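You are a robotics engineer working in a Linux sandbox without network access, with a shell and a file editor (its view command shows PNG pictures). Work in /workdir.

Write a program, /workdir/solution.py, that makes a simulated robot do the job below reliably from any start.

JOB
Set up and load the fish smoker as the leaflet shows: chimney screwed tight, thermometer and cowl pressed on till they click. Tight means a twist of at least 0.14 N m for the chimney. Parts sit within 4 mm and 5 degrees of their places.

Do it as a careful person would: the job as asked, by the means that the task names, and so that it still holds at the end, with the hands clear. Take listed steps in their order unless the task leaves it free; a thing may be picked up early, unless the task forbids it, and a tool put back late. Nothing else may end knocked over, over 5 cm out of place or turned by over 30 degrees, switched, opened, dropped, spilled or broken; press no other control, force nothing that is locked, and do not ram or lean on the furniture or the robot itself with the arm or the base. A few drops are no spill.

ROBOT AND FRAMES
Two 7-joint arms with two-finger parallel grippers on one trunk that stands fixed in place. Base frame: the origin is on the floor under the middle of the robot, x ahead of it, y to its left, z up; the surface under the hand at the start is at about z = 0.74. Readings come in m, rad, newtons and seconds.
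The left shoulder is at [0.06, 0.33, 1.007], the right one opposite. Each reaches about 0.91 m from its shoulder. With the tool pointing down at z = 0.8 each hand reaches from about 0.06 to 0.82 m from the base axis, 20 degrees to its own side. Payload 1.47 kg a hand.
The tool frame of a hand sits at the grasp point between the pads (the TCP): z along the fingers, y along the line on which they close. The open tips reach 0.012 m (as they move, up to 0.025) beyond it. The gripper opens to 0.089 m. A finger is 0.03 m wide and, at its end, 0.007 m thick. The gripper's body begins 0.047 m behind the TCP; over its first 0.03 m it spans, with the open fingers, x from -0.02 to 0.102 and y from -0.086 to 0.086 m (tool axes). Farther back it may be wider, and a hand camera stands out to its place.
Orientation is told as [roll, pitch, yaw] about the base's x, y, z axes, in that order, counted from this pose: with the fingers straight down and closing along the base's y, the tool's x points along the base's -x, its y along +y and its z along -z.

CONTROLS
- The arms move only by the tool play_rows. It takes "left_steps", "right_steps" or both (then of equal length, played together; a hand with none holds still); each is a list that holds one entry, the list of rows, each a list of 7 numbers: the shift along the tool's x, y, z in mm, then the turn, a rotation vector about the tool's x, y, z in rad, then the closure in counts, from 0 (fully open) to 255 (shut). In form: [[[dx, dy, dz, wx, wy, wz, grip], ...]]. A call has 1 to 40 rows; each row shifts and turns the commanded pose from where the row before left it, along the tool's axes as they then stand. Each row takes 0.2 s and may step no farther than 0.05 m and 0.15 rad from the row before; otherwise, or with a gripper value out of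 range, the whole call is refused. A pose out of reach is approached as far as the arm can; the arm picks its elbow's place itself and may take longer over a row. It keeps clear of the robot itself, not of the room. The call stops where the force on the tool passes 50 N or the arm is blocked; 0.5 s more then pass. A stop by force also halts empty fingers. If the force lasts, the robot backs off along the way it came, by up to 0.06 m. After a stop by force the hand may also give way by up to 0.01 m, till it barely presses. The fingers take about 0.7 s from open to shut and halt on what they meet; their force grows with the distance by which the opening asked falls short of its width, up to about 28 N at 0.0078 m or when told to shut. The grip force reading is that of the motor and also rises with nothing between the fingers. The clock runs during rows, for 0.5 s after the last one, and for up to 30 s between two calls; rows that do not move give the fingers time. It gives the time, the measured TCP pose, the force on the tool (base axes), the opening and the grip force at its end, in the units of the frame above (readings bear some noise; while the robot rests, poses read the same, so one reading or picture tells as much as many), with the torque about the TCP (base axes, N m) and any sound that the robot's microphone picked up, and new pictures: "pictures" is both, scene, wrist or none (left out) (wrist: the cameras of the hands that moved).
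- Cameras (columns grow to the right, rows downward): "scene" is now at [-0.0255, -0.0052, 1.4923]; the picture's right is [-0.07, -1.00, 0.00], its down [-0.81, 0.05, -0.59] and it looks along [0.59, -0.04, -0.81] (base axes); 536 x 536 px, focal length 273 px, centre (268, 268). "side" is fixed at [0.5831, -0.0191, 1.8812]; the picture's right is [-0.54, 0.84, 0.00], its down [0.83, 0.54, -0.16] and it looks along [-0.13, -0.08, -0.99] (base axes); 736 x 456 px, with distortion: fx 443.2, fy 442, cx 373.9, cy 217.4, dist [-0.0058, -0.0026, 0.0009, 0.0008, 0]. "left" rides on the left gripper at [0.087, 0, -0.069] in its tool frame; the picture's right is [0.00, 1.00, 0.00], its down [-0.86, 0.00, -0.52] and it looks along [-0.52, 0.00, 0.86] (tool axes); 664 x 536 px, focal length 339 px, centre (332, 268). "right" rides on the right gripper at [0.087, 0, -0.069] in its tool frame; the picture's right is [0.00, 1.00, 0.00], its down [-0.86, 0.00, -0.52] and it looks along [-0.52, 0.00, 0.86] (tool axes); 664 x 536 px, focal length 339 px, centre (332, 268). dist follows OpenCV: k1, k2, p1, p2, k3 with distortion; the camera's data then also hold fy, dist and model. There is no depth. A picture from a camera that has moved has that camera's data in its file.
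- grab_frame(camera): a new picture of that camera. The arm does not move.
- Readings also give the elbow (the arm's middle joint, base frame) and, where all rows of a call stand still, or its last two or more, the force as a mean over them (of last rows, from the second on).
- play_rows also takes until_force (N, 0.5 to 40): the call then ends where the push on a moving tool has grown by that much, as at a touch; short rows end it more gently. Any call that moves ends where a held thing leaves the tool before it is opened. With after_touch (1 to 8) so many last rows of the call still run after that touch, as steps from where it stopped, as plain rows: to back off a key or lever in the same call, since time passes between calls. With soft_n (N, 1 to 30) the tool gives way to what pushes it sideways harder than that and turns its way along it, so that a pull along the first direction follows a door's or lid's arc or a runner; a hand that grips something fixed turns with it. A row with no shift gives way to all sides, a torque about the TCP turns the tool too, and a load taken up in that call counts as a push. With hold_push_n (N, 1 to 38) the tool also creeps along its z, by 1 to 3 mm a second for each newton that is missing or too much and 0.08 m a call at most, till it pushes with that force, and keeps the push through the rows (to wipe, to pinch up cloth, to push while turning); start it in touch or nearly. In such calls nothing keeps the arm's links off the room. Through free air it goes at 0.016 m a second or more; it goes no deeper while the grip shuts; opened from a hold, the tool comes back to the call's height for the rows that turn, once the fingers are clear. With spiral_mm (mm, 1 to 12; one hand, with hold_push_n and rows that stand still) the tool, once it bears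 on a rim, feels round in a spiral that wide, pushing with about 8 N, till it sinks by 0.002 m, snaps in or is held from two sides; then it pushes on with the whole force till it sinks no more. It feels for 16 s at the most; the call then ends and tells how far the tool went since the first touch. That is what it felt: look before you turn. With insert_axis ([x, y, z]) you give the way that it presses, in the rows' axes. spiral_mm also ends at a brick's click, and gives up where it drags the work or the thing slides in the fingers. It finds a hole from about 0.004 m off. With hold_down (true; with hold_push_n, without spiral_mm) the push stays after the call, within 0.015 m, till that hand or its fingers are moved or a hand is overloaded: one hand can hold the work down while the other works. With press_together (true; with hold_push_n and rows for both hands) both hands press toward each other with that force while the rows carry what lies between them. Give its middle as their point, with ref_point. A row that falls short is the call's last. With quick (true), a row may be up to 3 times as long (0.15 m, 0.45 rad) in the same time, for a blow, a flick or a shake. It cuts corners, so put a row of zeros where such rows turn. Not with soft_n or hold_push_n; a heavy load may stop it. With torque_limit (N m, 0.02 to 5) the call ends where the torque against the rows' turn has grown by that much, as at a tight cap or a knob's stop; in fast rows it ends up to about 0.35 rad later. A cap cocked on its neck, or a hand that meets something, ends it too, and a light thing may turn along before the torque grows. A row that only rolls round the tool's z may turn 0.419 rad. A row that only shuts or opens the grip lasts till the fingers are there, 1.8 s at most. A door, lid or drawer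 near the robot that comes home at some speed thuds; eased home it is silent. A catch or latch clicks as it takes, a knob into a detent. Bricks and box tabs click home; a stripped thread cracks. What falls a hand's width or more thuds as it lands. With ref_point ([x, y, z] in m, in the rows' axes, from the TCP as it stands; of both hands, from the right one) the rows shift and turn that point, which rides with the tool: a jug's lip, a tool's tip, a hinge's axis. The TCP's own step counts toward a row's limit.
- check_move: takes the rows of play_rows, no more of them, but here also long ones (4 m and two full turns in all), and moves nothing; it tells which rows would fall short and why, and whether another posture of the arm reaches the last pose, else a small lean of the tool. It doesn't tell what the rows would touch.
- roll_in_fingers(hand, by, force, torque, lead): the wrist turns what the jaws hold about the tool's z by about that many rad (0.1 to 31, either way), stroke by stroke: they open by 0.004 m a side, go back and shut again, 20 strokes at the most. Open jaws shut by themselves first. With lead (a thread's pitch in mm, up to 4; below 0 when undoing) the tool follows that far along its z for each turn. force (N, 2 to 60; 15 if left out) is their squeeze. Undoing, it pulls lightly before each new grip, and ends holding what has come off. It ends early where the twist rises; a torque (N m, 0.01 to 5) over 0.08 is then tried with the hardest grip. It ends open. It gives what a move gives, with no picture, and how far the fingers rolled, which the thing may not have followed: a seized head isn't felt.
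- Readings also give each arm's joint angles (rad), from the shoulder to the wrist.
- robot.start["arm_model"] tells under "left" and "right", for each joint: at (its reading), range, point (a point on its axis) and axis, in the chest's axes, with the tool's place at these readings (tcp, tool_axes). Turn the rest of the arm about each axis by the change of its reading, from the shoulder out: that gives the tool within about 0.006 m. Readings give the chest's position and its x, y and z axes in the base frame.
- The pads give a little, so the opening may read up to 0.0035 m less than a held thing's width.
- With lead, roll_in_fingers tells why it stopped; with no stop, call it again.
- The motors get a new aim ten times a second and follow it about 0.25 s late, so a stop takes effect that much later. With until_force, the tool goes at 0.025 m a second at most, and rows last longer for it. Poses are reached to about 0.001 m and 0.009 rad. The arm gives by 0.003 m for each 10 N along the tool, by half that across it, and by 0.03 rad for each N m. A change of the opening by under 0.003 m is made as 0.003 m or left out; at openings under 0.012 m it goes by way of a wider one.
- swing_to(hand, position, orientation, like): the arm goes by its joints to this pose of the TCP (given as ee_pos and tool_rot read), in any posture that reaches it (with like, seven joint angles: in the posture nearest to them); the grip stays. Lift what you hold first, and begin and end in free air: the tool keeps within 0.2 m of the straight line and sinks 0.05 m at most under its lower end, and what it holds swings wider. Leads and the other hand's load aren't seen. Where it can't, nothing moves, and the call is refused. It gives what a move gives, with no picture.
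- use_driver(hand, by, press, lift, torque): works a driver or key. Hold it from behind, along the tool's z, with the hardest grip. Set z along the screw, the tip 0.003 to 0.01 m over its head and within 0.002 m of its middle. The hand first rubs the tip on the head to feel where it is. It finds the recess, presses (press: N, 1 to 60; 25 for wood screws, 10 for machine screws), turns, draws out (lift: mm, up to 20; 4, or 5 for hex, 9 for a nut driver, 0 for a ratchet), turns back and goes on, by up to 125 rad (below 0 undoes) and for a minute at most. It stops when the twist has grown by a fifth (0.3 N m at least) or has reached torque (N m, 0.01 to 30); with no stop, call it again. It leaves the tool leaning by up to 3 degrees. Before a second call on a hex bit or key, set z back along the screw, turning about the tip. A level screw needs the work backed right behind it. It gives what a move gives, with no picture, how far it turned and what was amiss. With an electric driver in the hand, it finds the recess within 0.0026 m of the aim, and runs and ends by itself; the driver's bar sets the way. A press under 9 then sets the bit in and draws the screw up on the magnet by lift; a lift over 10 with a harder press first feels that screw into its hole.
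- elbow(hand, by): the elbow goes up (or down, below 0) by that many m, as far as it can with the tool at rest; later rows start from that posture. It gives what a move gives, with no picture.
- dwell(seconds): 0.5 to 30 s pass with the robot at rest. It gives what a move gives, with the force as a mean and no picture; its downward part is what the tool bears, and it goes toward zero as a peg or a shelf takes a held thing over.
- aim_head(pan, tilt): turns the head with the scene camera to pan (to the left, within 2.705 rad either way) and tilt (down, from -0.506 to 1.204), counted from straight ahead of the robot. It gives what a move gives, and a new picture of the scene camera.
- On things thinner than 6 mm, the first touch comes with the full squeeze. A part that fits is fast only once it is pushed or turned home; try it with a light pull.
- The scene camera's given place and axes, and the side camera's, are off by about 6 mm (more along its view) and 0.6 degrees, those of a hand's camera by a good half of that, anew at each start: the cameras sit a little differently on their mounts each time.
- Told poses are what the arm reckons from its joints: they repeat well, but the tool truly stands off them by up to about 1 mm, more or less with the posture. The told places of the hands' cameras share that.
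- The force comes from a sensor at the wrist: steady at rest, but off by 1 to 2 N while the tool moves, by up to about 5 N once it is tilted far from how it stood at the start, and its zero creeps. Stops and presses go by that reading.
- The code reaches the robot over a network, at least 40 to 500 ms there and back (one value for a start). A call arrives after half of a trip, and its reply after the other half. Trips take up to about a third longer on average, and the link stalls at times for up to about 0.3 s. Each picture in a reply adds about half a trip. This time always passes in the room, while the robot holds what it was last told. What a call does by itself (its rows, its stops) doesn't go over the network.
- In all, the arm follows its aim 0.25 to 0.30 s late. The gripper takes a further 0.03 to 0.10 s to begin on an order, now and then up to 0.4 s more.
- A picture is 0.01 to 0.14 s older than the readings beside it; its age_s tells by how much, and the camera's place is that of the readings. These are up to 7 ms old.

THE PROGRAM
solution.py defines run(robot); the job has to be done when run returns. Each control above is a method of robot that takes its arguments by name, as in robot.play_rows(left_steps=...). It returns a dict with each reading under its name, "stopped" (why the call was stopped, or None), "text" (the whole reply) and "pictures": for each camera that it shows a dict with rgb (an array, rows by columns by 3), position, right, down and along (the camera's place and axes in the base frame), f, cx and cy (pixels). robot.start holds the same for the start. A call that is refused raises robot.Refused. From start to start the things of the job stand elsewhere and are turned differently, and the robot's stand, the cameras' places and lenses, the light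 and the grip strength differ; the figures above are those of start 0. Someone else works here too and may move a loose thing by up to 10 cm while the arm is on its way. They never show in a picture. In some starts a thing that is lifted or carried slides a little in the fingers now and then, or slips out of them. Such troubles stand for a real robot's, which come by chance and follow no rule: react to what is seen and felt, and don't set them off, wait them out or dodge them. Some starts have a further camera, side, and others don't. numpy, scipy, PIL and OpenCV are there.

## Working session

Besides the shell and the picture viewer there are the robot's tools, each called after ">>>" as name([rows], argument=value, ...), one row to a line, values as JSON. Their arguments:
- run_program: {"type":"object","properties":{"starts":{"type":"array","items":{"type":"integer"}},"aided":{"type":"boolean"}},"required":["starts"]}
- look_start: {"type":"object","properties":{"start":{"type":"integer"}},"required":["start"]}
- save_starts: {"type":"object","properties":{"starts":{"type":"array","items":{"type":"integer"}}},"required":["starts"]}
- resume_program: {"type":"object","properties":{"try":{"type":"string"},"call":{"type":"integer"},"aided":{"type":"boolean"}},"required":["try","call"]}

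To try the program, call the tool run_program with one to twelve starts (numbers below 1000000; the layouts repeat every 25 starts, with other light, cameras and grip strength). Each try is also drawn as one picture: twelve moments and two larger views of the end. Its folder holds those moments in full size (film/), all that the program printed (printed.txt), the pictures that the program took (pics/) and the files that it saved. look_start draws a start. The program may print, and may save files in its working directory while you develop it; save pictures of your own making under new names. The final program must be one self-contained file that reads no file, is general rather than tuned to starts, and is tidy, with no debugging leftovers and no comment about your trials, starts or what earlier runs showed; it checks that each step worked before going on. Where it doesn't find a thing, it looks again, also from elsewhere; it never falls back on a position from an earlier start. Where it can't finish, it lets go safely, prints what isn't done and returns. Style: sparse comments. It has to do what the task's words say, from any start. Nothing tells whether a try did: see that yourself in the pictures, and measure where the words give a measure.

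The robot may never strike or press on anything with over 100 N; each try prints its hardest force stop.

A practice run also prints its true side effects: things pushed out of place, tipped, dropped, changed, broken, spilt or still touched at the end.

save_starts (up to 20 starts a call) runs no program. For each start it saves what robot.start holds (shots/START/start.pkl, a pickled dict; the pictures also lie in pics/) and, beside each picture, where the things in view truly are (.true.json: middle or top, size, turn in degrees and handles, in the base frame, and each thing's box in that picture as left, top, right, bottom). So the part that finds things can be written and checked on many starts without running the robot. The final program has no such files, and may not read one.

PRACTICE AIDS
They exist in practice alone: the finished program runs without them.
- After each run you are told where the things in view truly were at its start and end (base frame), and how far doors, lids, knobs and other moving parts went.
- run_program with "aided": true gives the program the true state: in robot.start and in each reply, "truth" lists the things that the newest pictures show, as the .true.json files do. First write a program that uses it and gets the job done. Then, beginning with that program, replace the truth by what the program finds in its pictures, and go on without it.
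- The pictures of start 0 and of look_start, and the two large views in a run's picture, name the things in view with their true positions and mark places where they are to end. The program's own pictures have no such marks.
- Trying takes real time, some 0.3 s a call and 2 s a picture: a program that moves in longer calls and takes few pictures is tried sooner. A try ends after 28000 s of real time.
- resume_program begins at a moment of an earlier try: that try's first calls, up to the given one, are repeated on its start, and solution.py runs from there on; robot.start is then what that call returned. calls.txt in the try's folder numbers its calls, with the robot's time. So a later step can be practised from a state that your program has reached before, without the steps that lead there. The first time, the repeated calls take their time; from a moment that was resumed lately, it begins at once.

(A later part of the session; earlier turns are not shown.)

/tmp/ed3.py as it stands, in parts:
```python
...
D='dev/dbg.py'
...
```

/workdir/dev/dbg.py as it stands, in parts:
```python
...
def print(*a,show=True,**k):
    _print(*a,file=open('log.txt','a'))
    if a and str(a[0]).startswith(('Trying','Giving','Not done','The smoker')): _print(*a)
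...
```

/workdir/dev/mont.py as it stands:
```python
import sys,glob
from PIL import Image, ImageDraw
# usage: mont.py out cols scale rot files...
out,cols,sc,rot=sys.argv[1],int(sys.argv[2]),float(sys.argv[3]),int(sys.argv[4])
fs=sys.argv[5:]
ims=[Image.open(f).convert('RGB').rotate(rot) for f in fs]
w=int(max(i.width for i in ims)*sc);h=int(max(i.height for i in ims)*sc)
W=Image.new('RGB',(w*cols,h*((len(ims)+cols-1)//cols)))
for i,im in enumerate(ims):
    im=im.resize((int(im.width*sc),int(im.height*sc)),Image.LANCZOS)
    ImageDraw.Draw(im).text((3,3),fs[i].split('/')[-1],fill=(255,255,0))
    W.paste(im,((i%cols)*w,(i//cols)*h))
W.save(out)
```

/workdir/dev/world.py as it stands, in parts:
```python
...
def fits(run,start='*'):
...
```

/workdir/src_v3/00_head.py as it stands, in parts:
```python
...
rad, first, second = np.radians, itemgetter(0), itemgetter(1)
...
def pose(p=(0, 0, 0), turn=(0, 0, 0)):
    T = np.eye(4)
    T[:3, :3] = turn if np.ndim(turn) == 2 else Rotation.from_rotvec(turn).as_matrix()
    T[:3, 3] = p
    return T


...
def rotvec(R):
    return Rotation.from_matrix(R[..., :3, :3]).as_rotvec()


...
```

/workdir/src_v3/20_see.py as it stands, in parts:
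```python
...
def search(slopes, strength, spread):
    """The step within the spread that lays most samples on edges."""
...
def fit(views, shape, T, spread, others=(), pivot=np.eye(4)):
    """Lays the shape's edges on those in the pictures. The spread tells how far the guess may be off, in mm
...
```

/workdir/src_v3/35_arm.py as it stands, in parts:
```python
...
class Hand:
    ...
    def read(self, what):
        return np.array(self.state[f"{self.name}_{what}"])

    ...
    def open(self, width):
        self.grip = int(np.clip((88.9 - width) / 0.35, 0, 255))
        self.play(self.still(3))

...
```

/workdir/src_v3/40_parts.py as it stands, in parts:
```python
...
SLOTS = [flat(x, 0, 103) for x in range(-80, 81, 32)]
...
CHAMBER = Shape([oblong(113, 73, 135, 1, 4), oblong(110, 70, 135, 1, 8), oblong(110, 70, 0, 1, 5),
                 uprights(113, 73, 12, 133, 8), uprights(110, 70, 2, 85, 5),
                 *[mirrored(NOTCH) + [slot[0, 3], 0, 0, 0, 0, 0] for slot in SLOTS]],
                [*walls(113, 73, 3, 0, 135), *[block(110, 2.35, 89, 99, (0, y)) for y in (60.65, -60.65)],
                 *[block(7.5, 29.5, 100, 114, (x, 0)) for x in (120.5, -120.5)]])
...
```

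```bash
cd /workdir && grep -nE "sprat|salmon|Trying|chamber|lid" runs/035_start123/log.txt | cut -c1-190 | sed -n 1,140p
```

```text
7:44/28 locate chamber (array([ 533.9, -412. ,  741.4]), 85) 0.45
8:44/28 locate lid (array([ 363.9, -396.3,  743.7]), -95) 0.56
45:357/166 28 fit chamber [ 1.7  3.5  0.6  0.9 -0.5 -0.1] 0.51
46:362/170 29 glance chamber [ 0.2  0.1  0.   0.1  0.  -0. ] 0.54
47:368/173 grip chamber right 2.9 22.0 short -0.6 lean 1 [-0.5 -1.  -0.1] [ 0.   0.4 -0.2  1.8  0.1  1.   1.4]
48:377/177 30 held chamber [-0.5 -3.7 -0.7 -1.8  0.4 -0.3] 0.42
50:381/180 32 held chamber [ 0.   0.  -0.6 -0.  -0.  -0. ] 0.45
52:386/182 down chamber [ 0.1 -0.3  1.1] [0.18, -0.05, 0.01] [-0.1 -0.4 -4.7] stopped in row 14 (right hand): the forc
53:391/187 34 fit chamber [-0.  -0.2 -1.8 -0.6 -0.2  0. ] 0.43
54:391/187 misfit chamber [ 0.2 -0.5  0.7]
55:404/193 35 fit sprat [ 0.3 -1.1 -2.5 -0.   1.1 -0.1] 0.63
56:409/197 36 glance sprat [ 0.3  0.2 -0.4 -0.7 -0.3 -0. ] 0.62
57:414/200 grip sprat right 6.1 24.6 short -0.4 lean 15 [-0.2 -1.5  0.4] [ 0.8  0.8  0.1  1.3 -0.3  0.9  1. ]
58:420/203 37 held sprat [-0.1  0.8  1.2  0.8  0.3 -0.3] 0.49
59:420/203 38 fit chamber [-3.1  1.4 -1.  -0.2  0.3  0. ] 0.52
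60:427/206 39 held sprat [ 0.1  0.2 -0.5 -0.6 -0.2  0.1] 0.55
61:427/206 40 fit chamber [ 0.6  0.5 -0.6  0.   0.3  0. ] 0.45
62:432/208 down sprat [-0.2  0.4 -0.3] [-0.04, -0.03, 0.15] [-0.3 -0.4  0.4] stopped in row 16 (right hand): the forc
63:438/213 41 fit chamber [-0.4 -0.9 -1.3 -0.3  0.4  0. ] 0.48
64:438/213 42 fit sprat [-0.4  0.1 -0.2  0.1  1.5 -0.1] 0.54
65:438/213 misfit sprat [0.8 0.2 1.6]
66:451/221 43 fit sprat [ 1.  -0.2 -1.5  0.3  1.3 -0.2] 0.59
67:456/225 44 glance sprat [ 0.1 -0.7 -0.6 -0.7 -0.5 -0. ] 0.55
68:461/228 grip sprat left 6.1 24.3 short -0.2 lean 1 [ 0.7 -0.8  0.2] [-0.2  0.2  0.5  2.1 -0.1  0.9  0.4]
69:467/231 45 held sprat [-0.   0.5  1.3  0.6 -0.  -0.3] 0.49
70:467/231 46 fit chamber [ 1.3  0.5 -0.9 -0.1  0.   0. ] 0.57
71:473/234 47 held sprat [ 0.1 -0.2 -0.1 -0.  -0.3  0.2] 0.48
72:473/234 48 fit chamber [ 0.1  0.1 -0.9 -0.1 -0.  -0. ] 0.52
73:479/236 down sprat [-0.1 -0.6  1.5] [-0.02, -0.35, 0.17] [ 0.3 -0.3  1.2] stopped in row 15 (left hand): the force
74:484/241 49 fit chamber [ 0.   0.1 -1.  -0.1  0.1  0. ] 0.52
75:484/241 50 fit sprat [-0.5 -0.7 -0.3  0.3  0.1 -0.1] 0.53
76:484/241 misfit sprat [0.6 0.1 0.3]
77:492/247 51 fit sprat [ 1.  -0.7 -1.5  0.1  1.  -0.2] 0.6
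78:497/251 52 glance sprat [ 0.3  0.1  0.5  0.3 -0.3 -0. ] 0.57
79:502/254 grip sprat left 6.1 23.8 short -0.0 lean 1 [ 0.8 -0.2 -0.1] [-0.3  0.1  0.4  2.2 -0.1  0.8  0.2]
80:508/257 53 held sprat [-0.1 -0.3 -0.8 -1.1  0.2 -0.2] 0.5
81:508/257 54 fit chamber [-0.3 -0.3 -1.2 -0.1  0.1 -0.1] 0.57
82:515/260 55 held sprat [ 0.1 -0.1  0.2  0.3 -0.3  0.1] 0.44
83:515/260 56 fit chamber [ 0.   0.1 -1.1 -0.1  0.1 -0. ] 0.52
84:520/262 down sprat [ 0.3 -0.7 -1.2] [0.09, 0.02, -0.1] [ 0.7 -0.5  0.4] stopped in row 16 (left hand): the force
85:525/267 57 fit chamber [ 0.1 -0.1 -1.1 -0.1  0.1 -0.1] 0.55
86:525/267 58 fit sprat [-0.6  0.4 -0.2  0.   1.9 -0.1] 0.47
87:525/267 misfit sprat [0.7 0.1 1.9]
88:534/273 59 fit sprat [ 0.9 -0.8 -2.  -0.   0.9 -0.1] 0.62
89:538/277 60 glance sprat [ 0.4  0.2  1.   0.3 -0.6  0. ] 0.55
90:544/280 grip sprat left 6.1 23.9 short -0.4 lean 1 [ 0.7 -0.5  0.5] [-0.4  0.2  0.6  2.1 -0.1  0.9  0.3]
91:549/283 61 held sprat [-0.1 -0.4 -0.7 -0.3  0.3 -0.1] 0.49
92:549/283 62 fit chamber [ 0.1 -0.1 -1.3 -0.1  0.   0.1] 0.54
93:556/286 63 held sprat [ 0.2 -0.1 -0.2 -0.1 -0.5  0.1] 0.49
94:556/286 64 fit chamber [-0.1  0.  -1.2 -0.1  0.1 -0. ] 0.52
95:560/288 down sprat [-0.1 -0.5  4.4] [-0.14, -0.56, -0.1] [ 0.4  0.  -0.9] stopped in row 12 (left hand): the force
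96:565/293 65 fit chamber [ 0.3  0.2 -0.8 -0.   0.   0. ] 0.55
97:565/293 66 fit sprat [-0.5 -1.7 -1.6  1.1 -2.2 -0.2] 0.43
98:565/293 misfit sprat [ 1.4 -0.   2.5]
99:583/303 67 fit salmon [ 0.1 -1.2 -1.8  0.1  1.  -0.2] 0.55
100:587/307 68 glance salmon [ 0.3  0.2 -1.1 -0.4 -0.   0. ] 0.56
101:593/310 grip salmon right 6.1 24.4 short -0.7 lean 1 [ 0.  -1.2 -0.1] [ 0.4  0.8  0.6  1.3 -0.4  1.2  0.9]
102:598/313 69 held salmon [-0.1  0.1 -1.2 -0.9  0.3 -0.4] 0.54
103:598/313 70 fit chamber [-1.9 -0.8 -1.3 -0.2  0.4 -0.1] 0.55
104:605/316 71 held salmon [ 0.1  0.3  0.2  0.4 -0.1  0.1] 0.48
105:605/316 72 fit chamber [ 0.5  0.7 -1.2  0.   0.2  0.1] 0.48
106:610/318 down salmon [-0.3 -0.3 -1. ] [0.17, 0.48, -0.26] [-0.2 -0.6  0. ] stopped in row 17 (right hand): the forc
107:615/323 73 fit chamber [ 0.3 -0.8 -1.  -0.4  0.2 -0.1] 0.52
108:615/323 74 fit salmon [-0.8 -0.3 -1.3 -0.2  0.1 -0. ] 0.53
109:615/323 misfit salmon [ 1.  -1.1  0.3]
110:629/331 75 fit salmon [ 0.7 -0.1 -1.1  0.4  1.  -0.1] 0.58
111:634/335 76 glance salmon [-0.  -0.1 -0.6 -0.4  0.1 -0. ] 0.57
112:639/338 grip salmon left 6.1 24.2 short -0.9 lean 1 [ 0.4  0.1 -0.1] [-0.2  0.3  0.6  2.  -0.2  0.9  0.6]
113:643/340 77 held salmon [-0.  -0.7 -0.6 -0.8  0.1 -0.2] 0.57
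114:643/340 78 fit chamber [ 0.7  1.2 -1.1  0.   0.2  0.2] 0.61
115:650/343 79 held salmon [ 0.1 -0.2 -0.2 -0.2 -0.3  0.2] 0.56
116:650/343 80 fit chamber [ 0.3 -0.3 -1.2 -0.1  0.1 -0. ] 0.56
117:655/345 down salmon [ 0.8  0.  -0.6] [-0.04, 0.2, 0.14] [ 0.  -0.5  0. ] stopped in row 17 (left hand): the force
118:660/350 81 fit chamber [-0.1 -0.  -1.2 -0.   0.1 -0. ] 0.58
119:660/350 82 fit salmon [-0.5  0.3 -0.4  0.1 -0.1 -0.2] 0.53
120:660/350 misfit salmon [ 1.1 -0.3  0.1]
121:675/358 83 fit chamber [-0.8 -2.2 -1.2 -0.5  0.3 -0.4] 0.57
122:682/363 84 fit lid [ 3.6  0.1 -0.4  0.5 -0.8 -0.2] 0.57
123:687/367 85 glance lid [-0.1 -0.4 -0.1 -0.1  0.1  0. ] 0.55
124:692/370 grip lid right 18.1 25.3 short 0.3 lean 30 [-0.2  0.1  0.5] [-0.5  0.3  0.3  2.3 -0.1  1.1 -0. ]
125:698/373 86 held lid [ 0.1  0.1 -0.  -0.2 -0.1 -0.3] 0.49
126:701/376 87 held lid [0.  0.1 0.1 0.1 0.  0. ] 0.46
127:706/378 down lid [0.  0.4 0. ] [-0.07, 0.08, 0.1] [ 0.4 -0.2 -1.6] stopped in row 16 (right hand): the forc
128:711/383 88 fit lid [ 0.4  0.9 -0.9 -0.5  0.  -0.1] 0.57
129:711/383 misfit lid [ 0.8 -0.1  0.5]
130:752/409 locate lid (array([499.3, -89.6, 914.1]), -95) 0.54
143:953/491 97 fit lid [-0.3  0.5 -1.4 -0.5  0.2  0.2] 0.57
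145:956/494 99 fit lid [ 0.1 -0.  -1.6 -0.6  0.1  0.1] 0.57
150:Trying again: the left hand was held up: out of reach.
151:1112/536 locate lid (array([499.4, -89.5, 913.9]), -96) 0.47
162:1252/586 106 fit lid [ 1.9  0.6 -1.2 -0.1 -0.6 -0.5] 0.62
164:1256/589 108 fit lid [-0.2 -0.  -1.2 -0.1 -0.6 -0. ] 0.61
```

```bash
cd /workdir && python dev/mont.py /tmp/a.png 2 1.2 0 runs/035_start123/f063* runs/035_start123/f066* runs/035_start123/f074* runs/035_start123/f082* && python dev/tx.py 035 123 286 293 | cut -c1-220
```

```text
287 play_ l [0.5071,-0.0114,0.936] [-0.005,0.004,3.06] [0.6,-0.2,-0.8] 0.0061 
288 play_ l [0.5067,-0.0116,0.9271] [-0.004,0.016,3.053] [0.4,0.0,-0.9] 0.0061 T
289 play_ l [0.507,-0.0117,0.9276] [-0.003,0.007,3.053] [0.6,-0.2,-0.3] 0.0148 
290 play_ l [0.5065,-0.0117,0.9703] [-0.003,0.009,3.053] [0.7,-0.4,-0.7] 0.0148 
292 play_ l [0.5465,-0.0148,0.9854] [-0.003,0.009,3.053] [1.0,-0.4,-0.2] 0.0148 
```

View /tmp/a.png

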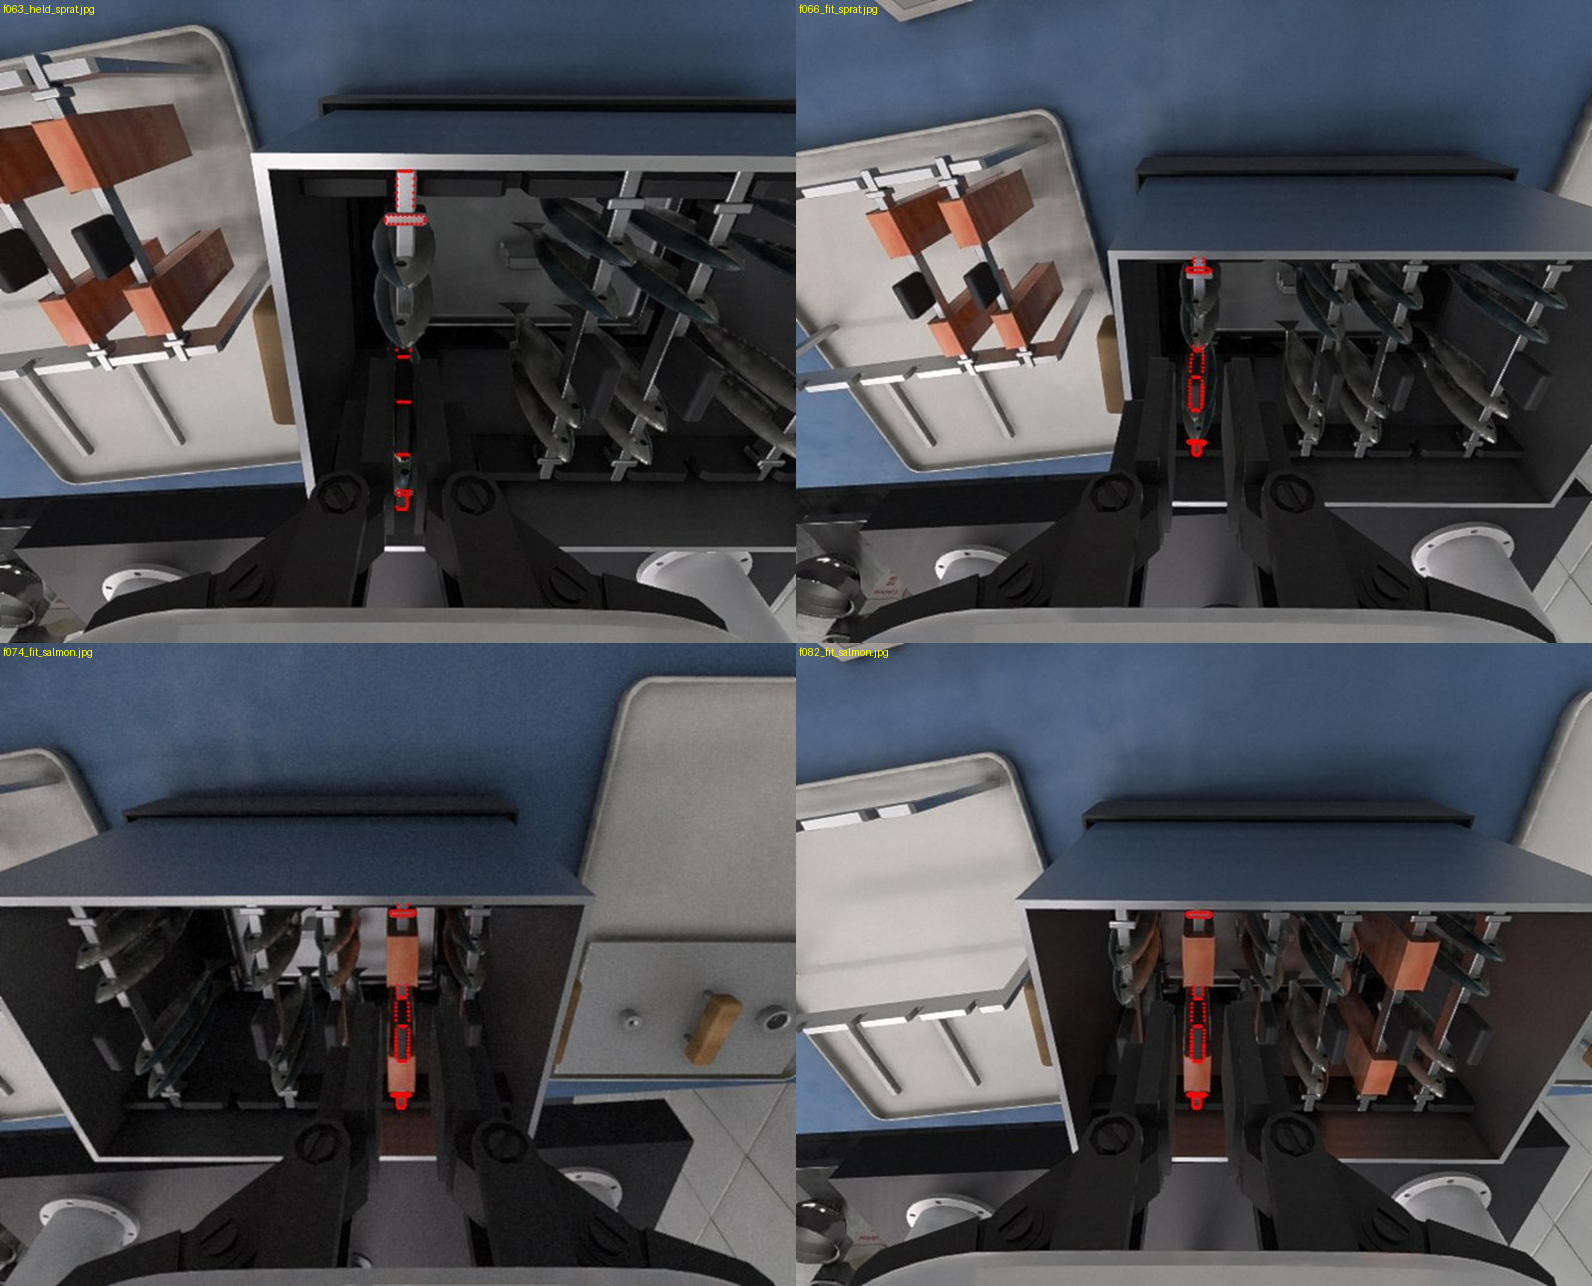

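```bash
cd /workdir && cat dev/world.py | head -60; cat src/20_see.py | sed -n 95,215p; grep -hE "down (sprat|salmon)" runs/02[5-9]_*/log.txt runs/03*/log.txt | sed -E 's/.*down [a-z]+ \[ *([-0-9. ]+)\].*/\1/' | awk '{printf "%.0f\n",$3}' | sort -n | uniq -c
```

```text
from d import *
def from_truth(t):
    """name -> list of poses in my object frames"""
    out={}
    for n,l in t.items():
        for u in l:
            c=np.array(u['centre'])*1000;y=rad(u['yaw']);z=u['foot_top_z'][0]*1000
            if n in('thermometer','chimney','chimney cowl'):
                a=rad(u['tilt']);T=pose(c,Z*y)@pose(turn=Y*a)
            elif 'rod' in n and n!='rod stand': T=flat(c[0],c[1],838,y)
            elif n=='drip plate': T=flat(c[0],c[1],c[2]-13,y)
            else: T=flat(c[0],c[1],z,y)
            out.setdefault(n,[]).append(T)
    return out
class Fake:
    def __init__(s,start): s.start=start
def fences(box):
    x,y=box[:2,3]
    return [(Shape([line((0,0,0),(1,0,0))],[[[0,-330,-50],[200,330,290]]]),pose((x+125,y,740),Y*np.arctan(0.45))),
            (Shape([line((0,0,0),(1,0,0))],[[[-900,-200,0],[900,0,900]]]),pose((x,y-550,740)))]
def job_of(s):
    st=pickle.load(open(f'/workdir/shots/{s}/start.pkl','rb'));J=Scene(Fake(st));P=from_truth(truth(s))
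    for p in J.parts:
        if P.get(p.name): p.set(P[p.name].pop(0),None)
    R=J.sprats+J.salmon;c=np.mean([r.pose[:3,3] for r in R],0)
    J.stand.set(flat(c[0],c[1],740,yaw_of(R[0].pose)),None)
    for h in J.hands:
        J.state[h.name+'_ee_pos']=h.rest[:3,3]/1000;J.state[h.name+'_tool_rot']=Rotation.from_matrix(h.rest[:3,:3]@DOWN).as_euler('xyz')
    return J
def lean_of(g): return int(round(np.degrees(np.arccos(np.clip(-g.pose[2,2],-1,1)))))*(1 if g.pose[2,0]>=-1e-6 else -1)
SH={'fire box':'BOX','wood chip pan':'PAN','drip plate':'PLATE','smoke chamber':'CHAMBER','sprat rod':'SPRATS','salmon rod':'SALMON','smoker lid':'LID','chimney':'CHIMNEY','thermometer':'THERMOMETER','chimney cowl':'COWL','rod stand':'STAND','board':'BOARD'}
def fits(run,start='*'):
    out={}
    with open(glob.glob(f'/workdir/runs/{run:03d}_start{start}/fits.pkl')[0],'rb') as f:
        while True:
            try: n,kind,name,T0,T,score,vs,others=pickle.load(f)
            except EOFError: return out
            V=[]
            for png,VT,ff,c,free,*loads in vs:
                rgb=cv2.imdecode(png,1);V.append(View({'rgb':rgb,'f':ff,'cx':c[0]+.5,'cy':c[1]+.5},VT,np.unpackbits(free)[:rgb.shape[0]*rgb.shape[1]].reshape(rgb.shape[:2]),[(globals()[SH[a]],b) for a,b in (loads[0] if loads else [])]))
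            out[n]=dict(kind=kind,name=name,shape=globals()[SH[name]],T0=T0,T=T,score=score,views=V,others=[(globals()[SH[a]],b) for a,b in others])
def jointdims(items,make,d,free,widths=(2,1.5,1.5,1,1,0.8,0.8),dim_stiff=0.05):
    """items: [views, T, spread, others]; shared dims, separate poses"""
    d=dict(d)
    for w in widths:
        S=make(**d);S2=[make(**{**d,f:d[f]+0.01}) for f in free];A=[];b=[];m=[];n6=6*len(items)
        for k,(views,T,spread,others) in enumerate(items):
            for v in views:
                pts,pix,n=v.trace(S,T,others)
                if not len(pts): continue
                eye=apply(inv(T),v.eye);E=S.outline(eye)[:,:3]
                idx=np.array([np.argmin(((E-p)**2).sum(1)) for p in pts]);J=v.slopes(T,pts,n)
                R=np.zeros((len(pts),n6+len(free)));R[:,6*k:6*k+6]=J
                for j,s in enumerate(S2):
                    E2=s.outline(eye)[:,:3]
                    if len(E2)==len(E): R[:,n6+j]=(J[:,:3]*(E2[idx]-E[idx])/0.01).sum(1)
                o,me=peaks(v.contrast(pix,n,int(2*w+2)),w);A.append(R);b.append(o);m.append(me)
        A=np.vstack(A);b=np.concatenate(b);m=np.concatenate(m)
        st=np.r_[np.concatenate([0.1/(np.array(i[2],float)+1e-4)**2 for i in items]),np.full(len(free),dim_stiff)];x=np.zeros(A.shape[1])
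        for _ in range(6):
# ---------------------------------------------------------------- pictures

def sample(image, pixels):
    flat_list = np.ascontiguousarray(pixels.reshape(len(pixels), -1, 2), np.float32)
    values = cv2.remap(image, flat_list, None, cv2.INTER_LINEAR, borderMode=cv2.BORDER_REPLICATE)
    return values.reshape(pixels.shape[:-1] + image.shape[2:])


class View:
    """A picture, the camera's pose, the pixels that the gripper leaves free, and what it held (shape, pose)."""

    def __init__(self, picture, T, free=None, loads=()):
        self.rgb, self.T, self.f, self.loads = picture["rgb"], T, picture["f"], loads
        self.centre = np.array([picture["cx"], picture["cy"]]) - 0.5
        self.smooth = cv2.GaussianBlur(self.rgb.astype(np.float32), (0, 0), 0.7)
        self.free = np.ones(self.rgb.shape[:2], np.uint8) if free is None else free.copy()
        self.free[:4] = self.free[-4:] = self.free[:, :4] = self.free[:, -4:] = 0

    @property
    def eye(self):
        return self.T[:3, 3]

    def project(self, points):
        local = apply(inv(self.T), points)
        return np.clip(local[..., :2] / np.maximum(local[..., 2:], 1e-3), -9, 9) * self.f + self.centre

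    def sees(self, pixels):
        return sample(self.free, pixels) > 0

    def trace(self, shape, T, others=()):
        """The shape's visible edge samples: points, pixels and normals in the picture."""
        eye = apply(inv(T), self.eye)
        edges = shape.outline(eye)
        points = apply(T, edges[:, :3])
        pixels = self.project(points)
        tangent = self.project(apply(T, edges[:, :3] + edges[:, 3:])) - pixels
        seen = self.sees(pixels) & (norm(np.cross(edges[:, 3:], unit(eye - edges[:, :3])), axis=1) > 0.25)
        seen[seen] = ~shape.hides(edges[seen, :3], eye)
        for other, U in [*others, *[load for load in self.loads if load[0] is not shape]]:
            seen[seen] = ~other.hides(apply(inv(U), points[seen]), apply(inv(U), self.eye))
        return edges[seen, :3], pixels[seen], unit(tangent[seen, ::-1] * [-1, 1])

    def contrast(self, pixels, normals, reach):
        """Edge strength across each sample, in half pixels from -reach to reach."""
        across = np.arange(-reach - 0.5, reach + 0.6, 0.5)[:, None, None] * normals[:, None, None]
        aside = np.array([-2.0, -1, 0, 1, 2])[:, None] * (normals[:, ::-1] * [-1, 1])[:, None, None]
        strip = sample(self.smooth, pixels[:, None, None] + across + aside)
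        profile = strip.mean(2)
        slant = norm(strip[:, 1:-1, 3] - strip[:, 1:-1, 1], axis=2) / 2
        return np.maximum(norm(profile[:, 2:] - profile[:, :-2], axis=2) - slant, 0) / np.sqrt(3)

    def slopes(self, T, points, normals):
        """Pixels that the samples move along their normals for each mm and degree that the shape moves."""
        to_camera = inv(self.T) @ T
        local = apply(to_camera, points)
        rate = np.c_[normals, -np.sum(normals * local[:, :2], 1) / local[:, 2]] * self.f / local[:, 2:]
        rate = rate @ to_camera[:3, :3]
        return np.c_[rate, np.cross(points, rate) * rad(1)]


def nudged(T, step):
    return T @ pose(step[:3], rad(step[3:]))


def gather(views, shape, T, pivot, reach, others):
    slopes, strength = [np.zeros((0, 6))], [np.zeros((0, 4 * reach + 1))]
    for view in views:
        points, pixels, normals = view.trace(shape, T @ inv(pivot), others)
        if len(points):
            slopes.append(view.slopes(T, apply(inv(pivot), points), normals))
            strength.append(view.contrast(pixels, normals, reach))
    return np.vstack(slopes), np.vstack(strength)


def peaks(strength, width):
    """Offset in pixels and weight of the edge nearest to each sample."""
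    offsets = (np.arange(strength.shape[1]) - strength.shape[1] // 2)[1:-1] / 2
    a, b, c = strength[:, :-2], strength[:, 1:-1], strength[:, 2:]
    merit = ((b >= a) & (b > c)) * b / (b + 5) * np.exp(-0.5 * (offsets / width) ** 2)
    at = np.arange(len(b)), merit.argmax(1)
    return offsets[at[1]] + 0.25 * (a - c)[at] / np.minimum((a - 2 * b + c)[at], -1e-6), merit[at]


def search(slopes, strength, spread):
    """The step within the spread that lays most samples on edges."""
    rng = np.random.default_rng(0)
    merit, middle = (strength / (strength + 6)).astype(np.float32), strength.shape[1] // 2
    rows = np.arange(len(merit)) * merit.shape[1]
    steps = rng.uniform(-1, 1, (2500, 6)) * spread
    steps[0] = 0
    for blur, keep, scatter in ((3, 40, 0.22), (2, 25, 0.12), (1, 12, 0.06), (0.5, 5, 0.03), (0.5, 1, 0)):
        soft = cv2.GaussianBlur(merit, (15, 1), blur).ravel()
        at = np.clip(np.rint(2 * steps @ slopes.T) + middle, 0, 2 * middle).astype(int)
        best = steps[np.argsort(-soft[rows + at].sum(1))[:keep]]
        steps = np.vstack([best, np.repeat(best, 30, 0) + rng.normal(0, scatter, (30 * keep, 6)) * spread])
        steps = np.clip(steps, -1.2 * spread, 1.2 * spread)
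    return best[0]


def fit(views, shape, T, spread, others=(), pivot=np.eye(4)):
    """Lays the shape's edges on those in the pictures. The spread tells how far the guess may be off, in mm
    and degrees along the axes of the pivot. Gives the pose and the share of the edges that were found."""
    spread, start = np.array(spread, float), T @ pivot
    slopes, _ = gather(views, shape, start, pivot, 1, others)
    if len(slopes) < 12:
        return T, 0.0
    reach = int(np.clip(np.percentile(norm(slopes * spread, axis=1), 90) * 1.3 + 2, 3, 45))
    slopes, strength = gather(views, shape, start, pivot, reach, others)
    some = slice(None, None, 1 + len(slopes) // 700)
    total = search(slopes[some], strength[some], spread)
    for width in (1.6, 1.2, 0.9, 0.9):
        slopes, strength = gather(views, shape, nudged(start, total), pivot, 4, others)
        if len(slopes) < 12:
            return T, 0.0
        offsets, merit = peaks(strength, width)
        step, stiff = np.zeros(6), 0.1 / (spread + 1e-4) ** 2
        for _ in range(4):
            weighted = slopes.T * merit / (1 + ((offsets - slopes @ step) / 0.6) ** 2)
            step = np.linalg.solve(weighted @ slopes + np.diag(stiff), weighted @ offsets - stiff * total)
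        total = total + step
    return nudged(start, total) @ inv(pivot), float(merit.mean())
      1 -3
      7 -2
     53 -1
     41 -0
     24 0
     35 1
     12 2
      2 3
      1 4
      1 5
      1 8
      1 11
      1 12
```

```bash
cd /workdir && grep -E "down (sprat|salmon)" runs/02[5-9]_*/log.txt runs/03*/log.txt | python3 -c "
import sys,re
for l in sys.stdin:
    m=re.search(r'down \w+ \[([^\]]*)\]',l);z=float(m.group(1).split()[2])
    if z>1.6 or z<-2: print(l[:150].strip())
"; cat > dev/r1.py <<'E'
from world import *
np.set_printoptions(precision=1,suppress=True,linewidth=200)
F=fits(35,123)
for n in (42,50,58,66,74,82):
    f=F[n];ch=[b for a,b in f['others'] if a is CHAMBER][0]
    seat=min([ch@s for s in SLOTS],key=lambda T:norm(T[:3,3]-f['T'][:3,3]))
    print(n,f['name'],len(f['views']))
    for tag,S in (('seat',seat),('far',seat@pose((0,2.5,5.5),X*rad(5.3))),('near',seat@pose((0,-2.5,5.5),-X*rad(5.3))),('both',seat@pose((0,0,11)))):
        T,s=fit(f['views'],f['shape'],S,(2,2,1.5,1,2,2),f['others']);D=inv(seat)@T
        print('  ',tag,np.r_[D[:3,3],np.degrees(rotvec(D))],round(s,2))
E
cd dev && python r1.py
```

```text
runs/028_start76/log.txt:524/253 down sprat [-0.2 -0.  -3.2] [0.26, 0.08, -0.03] [ 0.2 -1.3  2. ]
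runs/028_start88/log.txt:962/433 down salmon [ 0.1 -0.2  1.7] [-0.06, -0.49, -0.13] [-1.   0.6  0.7] stopped in row 15 (left hand): the force
runs/028_start99/log.txt:646/289 down sprat [ 0.6 -0.2  2.1] [-0.09, -0.47, -0.04] [0.  0.1 0.8] stopped in row 16 (left hand): the force
runs/029_start124/log.txt:717/318 down sprat [ 0.4 -0.6  2.6] [0.14, 0.1, 0.1] [-0.6  0.1 -0.7] stopped in row 14 (left hand): the force
runs/029_start124/log.txt:813/368 down salmon [ 0.5 -0.6  1.9] [-0.15, -0.43, 0.06] [-0.9  0.   1.1] stopped in row 16 (left hand): the force
runs/030_start206/log.txt:640/331 down sprat [ 0.2 -1.   1.9] [-0.17, -0.05, -0.0] [-1.4  0.   0.8] stopped in row 14 (left hand): the force
runs/030_start206/log.txt:894/463 down sprat [-0.1  0.1  2.2] [-0.25, -0.2, 0.11] [-0.7 -0.2  0.4] stopped in row 14 (left hand): the force
runs/033_start210/log.txt:1978/925 down sprat [ 0.  -1.  11.6] [-0.17, -0.24, 0.3] [-1.   0.7  2. ] stopped in row 8 (left hand): the force
runs/033_start210/log.txt:1985/929 down sprat [ 0.5 -0.6  1.9] [-0.09, -0.41, -0.07] [-0.1  0.7  1.6] stopped in row 15 (left hand): the force
runs/034_start100/log.txt:598/313 down salmon [-0.4 -0.3  7.5] [-0.14, -0.23, -0.19] [-1.1  0.4 -1.6] stopped in row 11 (left hand): the force
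runs/034_start110/log.txt:677/335 down sprat [ 1.  -0.5  4.7] [-0.07, 0.02, -0.25] [-0.2 -0.3  1.3] stopped in row 13 (left hand): the force
runs/034_start110/log.txt:719/361 down sprat [-0.3 -0.3 11.1] [0.33, 0.36, -0.19] [-0.4 -0.1 -0.2] stopped in row 6 (left hand): the force
runs/035_start118/log.txt:584/259 down sprat [ 0.6 -0.4  1.7] [-0.02, 0.05, 0.01] [ 0.5 -0.5  1.1] stopped in row 16 (left hand): the force
runs/035_start119/log.txt:558/233 down sprat [-0.2 -0.7  2.6] [0.42, -0.16, -0.19] [-0.3  0.1  0.1] stopped in row 14 (right hand): the forc
runs/035_start123/log.txt:560/288 down sprat [-0.1 -0.5  4.4] [-0.14, -0.56, -0.1] [ 0.4  0.  -0.9] stopped in row 12 (left hand): the force
42 sprat rod 2
   seat [-0.8 -0.2 -0.2  0.1  1.6  0. ] 0.54
   far [-0.8  1.6  5.2  2.8  1.2  0.1] 0.45
   near [-0.8 -0.   3.4 -4.9  1.   0. ] 0.4
   both [-0.7  1.3 11.9 -2.3  0.7  0.4] 0.29
50 sprat rod 2
   seat [ 0.1 -0.6 -0.2  0.3  0.2  0.1] 0.53
   far [ 0.2  1.6  4.4  2.6 -0.3  0. ] 0.47
   near [-0.1 -0.7  2.6 -4.3  2.7 -0.1] 0.38
   both [-0.1  1.2  8.9 -1.5  1.6  0.1] 0.33
58 sprat rod 2
   seat [ 0.   0.7 -0.2  0.   2.  -0.2] 0.47
   far [ 0.1  2.7  5.3  3.6  1.3 -0.2] 0.37
   near [ 0.6 -0.9  2.7 -7.1  0.5  0.2] 0.31
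   both [ 0.7  2.4 10.3 -1.1 -0.5  0.4] 0.26
66 sprat rod 2
   seat [ 0.1 -1.4 -1.7  1.  -2.3 -0.3] 0.43
   far [-0.   1.5  5.6  4.9 -0.5 -0.3] 0.48
   near [-0.5 -0.9  5.8 -4.8  0.8 -0.7] 0.32
   both [-0.4  0.6  9.1 -0.2  0.5 -0.6] 0.34
74 salmon rod 2
   seat [-0.5 -0.4 -0.7 -0.1  0.1 -0.3] 0.54
   far [-0.7  3.1  5.7  6.   0.5 -0. ] 0.34
   near [-0.6 -0.8  2.9 -5.7  0.1 -0.4] 0.33
   both [ 0.7  0.7  8.8 -0.9  2.5  1.1] 0.23
82 salmon rod 2
   seat [-0.5  1.  -0.4  0.1 -0.  -0. ] 0.53
   far [-0.5  3.8  4.9  5.5  0.1 -0.1] 0.36
   near [ 2.  -0.8  6.7 -5.1  0.4  2.3] 0.22
   both [ 1.8  3.2 10.8 -0.3  0.3  2.1] 0.22
```

```bash
cd /workdir && cat > dev/r2.py <<'E'
from world import *
np.set_printoptions(precision=1,suppress=True,linewidth=200)
import re
out=[]
for d in sorted(glob.glob('/workdir/runs/03[45]_start*')):
    run,start=map(int,re.findall(r'(\d+)_start(\d+)',d)[0]);F=fits(run,start)
    L=open(d+'/log.txt').read().splitlines()
    for i,l in enumerate(L):
        if re.search('misfit (sprat|salmon)',l):
            n=int(L[i-1].split()[1]);f=F[n];ch=[b for a,b in f['others'] if a is CHAMBER][0]
            seat=min([ch@s for s in SLOTS],key=lambda T:norm(T[:3,3]-f['T'][:3,3]))
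            r=[fit(f['views'],f['shape'],f['T0'],sp,f['others']) for sp in ((3,3,1,1,1,2),(5,5,10,6,6,4))]
            r+=[fit(f['views'],f['shape'],seat@pose((0,s*2.5,5.5),s*X*rad(5.3)),(2,2,0.5,0.5,2,2),f['others']) for s in (1,-1)]
            D=[inv(seat)@T for T,_ in r]
            print(start,n,f['name'][:6],[round(s,2) for _,s in r],round(r[0][1]-max(r[2][1],r[3][1]),2),*[np.r_[D[k][:3,3],np.degrees(rotvec(D[k]))] for k in (0,1)],flush=True)
    del F
E
cd dev && python r2.py > /tmp/r2.txt; sort -k8 -n /tmp/r2.txt | head -24; wc -l /tmp/r2.txt; awk '{gsub(/[\[\],]/,"");d=$5-$4; if(d>0.005)print}' /tmp/r2.txt
```

```text
123 66 sprat  [0.43, 0.48, 0.48, 0.32] -0.06 [ 0.  -1.4 -1.6  1.1 -2.2 -0.3] [ 0.1  1.5  5.5  4.9 -2.8 -0.4]
110 80 salmon [0.62, 0.62, 0.53, 0.41] 0.09 [ 0.6 -0.3 -0.2  0.4 -0.1  0.2] [ 0.6 -0.3 -0.2  0.4 -0.1  0.2]
116 82 salmon [0.62, 0.62, 0.52, 0.44] 0.09 [-0.5 -0.7 -0.2  0.3  0.4 -0.4] [-0.5 -0.7 -0.2  0.3  0.4 -0.4]
119 44 sprat  [0.57, 0.57, 0.35, 0.48] 0.09 [-0.6  0.5  0.6 -0.  -1.2 -0. ] [-0.6  0.5  0.6  0.  -1.2 -0. ]
123 42 sprat  [0.54, 0.54, 0.45, 0.39] 0.09 [-0.8 -0.2 -0.2  0.1  1.5  0. ] [-0.8 -0.2 -0.2  0.2  1.6  0. ]
103 50 sprat  [0.57, 0.57, 0.35, 0.47] 0.1 [-0.   0.7 -0.2 -0.2  0.1  0. ] [ 0.   0.7 -0.2 -0.2  0.1  0. ]
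122 76 salmon [0.56, 0.56, 0.45, 0.4] 0.1 [-1.   0.6 -0.3  0.1  1.1 -0.1] [-1.   0.6 -0.3  0.1  1.1 -0.1]
106 66 sprat  [0.5, 0.5, 0.39, 0.32] 0.11 [ 0.4  0.3 -0.3  0.1  0.7 -0.3] [ 0.4  0.3 -0.3  0.1  0.8 -0.3]
100 42 sprat  [0.6, 0.59, 0.48, 0.43] 0.12 [-0.8 -0.1 -0.4  0.7  0.8 -0.1] [-0.8 -0.1 -0.4  0.7  0.8 -0.1]
114 46 sprat  [0.57, 0.57, 0.35, 0.44] 0.12 [ 0.5  0.  -0.1 -0.1  0.1  0.3] [ 0.5 -0.  -0.1 -0.1  0.1  0.3]
123 50 sprat  [0.53, 0.54, 0.41, 0.39] 0.12 [ 0.1 -0.6 -0.3  0.3  0.1  0.1] [ 0.1 -0.6 -0.6  0.   0.2  0.1]
123 58 sprat  [0.47, 0.48, 0.35, 0.3] 0.12 [ 0.1  0.7 -0.2  0.   1.9 -0.2] [ 0.   0.6 -0.2  0.   2.  -0.2]
110 62 sprat  [0.55, 0.54, 0.42, 0.35] 0.13 [ 0.3  0.3 -0.8 -0.1  0.3 -0.2] [ 0.1  0.2 -1.  -0.3  2.6 -0.2]
110 72 sprat  [0.59, 0.59, 0.46, 0.41] 0.13 [ 0.3 -0.2 -0.3  0.5 -0.3 -0.2] [ 0.3 -0.2 -0.3  0.6 -0.4 -0.2]
114 74 sprat  [0.51, 0.5, 0.38, 0.36] 0.13 [ 0.4  0.4  0.2  0.  -0.4  0.2] [ 0.4  0.4  0.2  0.1 -0.4  0.2]
116 66 sprat  [0.61, 0.61, 0.49, 0.45] 0.13 [-0.5 -0.1 -0.3  0.1  2.   0.1] [-0.5 -0.1 -0.3  0.1  2.1  0. ]
119 76 salmon [0.59, 0.58, 0.45, 0.43] 0.13 [0.2 0.3 0.7 0.5 0.  0.2] [0.2 0.2 0.4 0.5 0.  0.3]
120 82 salmon [0.54, 0.52, 0.32, 0.41] 0.13 [ 0.7 -0.2 -0.7 -0.1 -1.4 -0.1] [ 0.3 -0.2 -0.5 -0.  -0.6  0.2]
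110 54 sprat  [0.62, 0.61, 0.48, 0.4] 0.14 [ 0.7  0.3  0.3  0.7 -0.2  0.1] [ 0.7  0.3  0.3  0.7 -0.2  0.1]
111 60 sprat  [0.61, 0.61, 0.47, 0.41] 0.14 [-0.7  0.4 -0.6  0.1 -0.1 -0. ] [-0.7  0.4 -0.6  0.1 -0.1 -0. ]
114 58 sprat  [0.56, 0.56, 0.34, 0.42] 0.14 [ 0.4  0.7 -0.4  0.1 -0.2  0.1] [ 0.4  0.6 -0.3  0.1 -0.2  0.1]
119 68 sprat  [0.69, 0.68, 0.55, 0.48] 0.14 [-0.6 -0.7 -0.5  0.4  0.3 -0. ] [-0.6 -0.7 -0.5  0.4  0.4 -0. ]
120 42 sprat  [0.58, 0.58, 0.38, 0.44] 0.14 [ 0.3 -0.1 -0.4 -0.   0.4  0.4] [ 0.3 -0.1 -0.4 -0.   0.4  0.4]
120 66 sprat  [0.58, 0.58, 0.44, 0.42] 0.14 [ 0.4  0.1 -0.2  0.1 -0.5  0.2] [ 0.4  0.1 -0.2  0.1 -0.4  0.2]
84 /tmp/r2.txt
103 74 salmon 0.63 0.64 0.43 0.41 0.21 -0.3  0.8 -0.5  0.2  0.2  0.3 -0.3  0.8 -0.5  0.2  0.2  0.3
106 42 sprat  0.71 0.73 0.53 0.52 0.19 -0.4  0.1 -0.2 -0.2 -0.4  0.1 -0.4  0.  -0.3 -0.3 -0.3  0.1
115 88 salmon 0.67 0.68 0.51 0.46 0.17 -0.2  0.8 -0.3  0.2  0.4  0.3 -0.2  0.8 -0.3  0.2  0.5  0.3
117 50 sprat  0.69 0.71 0.5 0.5 0.2 -0.6  0.  -0.4  0.4  0.6 -0.  -0.3  0.  -0.4  0.4 -3.2 -0.1
122 52 sprat  0.65 0.66 0.45 0.44 0.2  0.5 -0.3 -0.4  0.2  0.1  0.1  0.5 -0.3 -0.4  0.2  0.1  0.1
123 50 sprat  0.53 0.54 0.41 0.39 0.12  0.1 -0.6 -0.3  0.3  0.1  0.1  0.1 -0.6 -0.6  0.   0.2  0.1
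123 58 sprat  0.47 0.48 0.35 0.3 0.12  0.1  0.7 -0.2  0.   1.9 -0.2  0.   0.6 -0.2  0.   2.  -0.2
123 66 sprat  0.43 0.48 0.48 0.32 -0.06  0.  -1.4 -1.6  1.1 -2.2 -0.3  0.1  1.5  5.5  4.9 -2.8 -0.4
```

```bash
cd /workdir && grep -B9 -A6 "Trying" runs/035_start118/log.txt | cut -c1-170; echo; grep -B9 -A6 "Trying" runs/035_start123/log.txt | cut -c1-170; python dev/tx.py 035 | grep -v "can: row 1$" | cut -c1-250
```

```text
1191/504 grip thermometer left 4.0 25.6 short -0.4 lean 31 [-0.1  1.  -1.3] [ 0.5  0.9  0.6  1.4 -0.9  1.4  0.8]
1204/510 102 held thermometer [-0.3 -0.2 -1.7 -0.8  1.   0.3] 0.52
1214/516 103 glance thermometer [-0.5  1.3 -1.5  1.7 -0.7  0. ] 0.6
1221/519 grip thermometer right 37.9 27.6 short 0.3 lean 93 [-0.3 -1.1  0.9] [-0.2  0.4 -0.2  2.4  1.2  1.8 -1.8]
1240/527 104 held thermometer [-0.3 -0.1 -0.3  0.7  0.3 -0. ] 0.55
1240/527 105 fit lid [-0.6  0.1  0.5  0.4 -0.5 -0.2] 0.68
1244/530 106 held thermometer [-0.7  0.2  0.9  1.6  0.8  0.1] 0.52
1244/530 107 fit lid [-0.1 -0.1  0.5  0.4 -0.5  0.1] 0.65
1252/532 down thermometer [ 0.2  0.4 12.2] [-0.02, 0.12, -0.1] [0.4 0.9 0.5] stopped in row 27 (right hand): the forc
Trying again: the right hand was held up: out of reach.
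1299/560 locate lid (array([ 688.9, -186.7,  914.1]), -94) 0.48
1299/560 locate rod (array([721.6, 117.3, 737.6]), -89) 0.41
1299/560 locate board (array([ 530.6, -188.2,  738.8]), -91) 0.78
1349/570 108 study thermometer (array([ 693. , -121.7,  939. ]), [0.02, -0.04, 1.0]) 0.72
1370/578 109 fit thermometer [ 1.9 -1.6  0.3 -2.6 -1.   0. ] 0.69
1377/582 110 glance thermometer [-0.5  0.2  0.1  0.2  0.1 -0. ] 0.71

941/484 grip chimney right 26.8 24.8 short 0.2 lean 38 [-0.8 -1.1 -0.5] [ 0.2 -0.5  0.3  2.8  1.1  0.6 -0.2]
953/491 96 held chimney [-0.  -0.8 -0.8 -1.5  0.1 -0. ] 0.35
953/491 97 fit lid [-0.3  0.5 -1.4 -0.5  0.2  0.2] 0.57
956/494 98 held chimney [ 0.  -0.1 -0.3  0.1  0.1 -0. ] 0.39
956/494 99 fit lid [ 0.1 -0.  -1.6 -0.6  0.1  0.1] 0.57
962/496 down chimney [0.5 0.1 6.3] [-0.22, -0.36, -0.15] [-0.4 -0.3  0.1] stopped in row 16 (right hand): the forc
1025/497 roll chimney 18.151 [ 492.7 -158.   991.5] 
1046/498 roll chimney 18.675 [ 493.1 -157.9  991.5] the twist at the wrist rose to the torque asked for
1049/500 twist chimney 0.24
Trying again: the left hand was held up: out of reach.
1112/536 locate lid (array([499.4, -89.5, 913.9]), -96) 0.47
1112/536 locate rod (array([264.2, 194. , 738. ]), 94) 0.47
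1112/536 locate board (array([316.2, -93.2, 746.1]), -100) 0.68
1163/547 100 study thermometer (array([393.7,  40. , 761.6]), [0.04, 0.02, -1.0]) 0.53
1191/556 101 fit thermometer [-0.9 -0.6  0.1 -0.1  0.9  0. ] 0.49
1200/560 102 glance thermometer [ 0.6 -0.4 -0.1  0.1  0.3  0. ] 0.46
start118 534 right hand out of reach, approached as far as the arm can: row 2 (row 2: the arm is stretched; short by 0.022 m and 0.0 rad)
start118 535 right hand out of reach, approached as far as the arm can: row 1 (row 1: the arm is stretched; short by 0.013 m and 0.0 rad)
start122 174 stopped in row 5 (right hand): the held thing left the tool; the commanded pose is now the measured one
```

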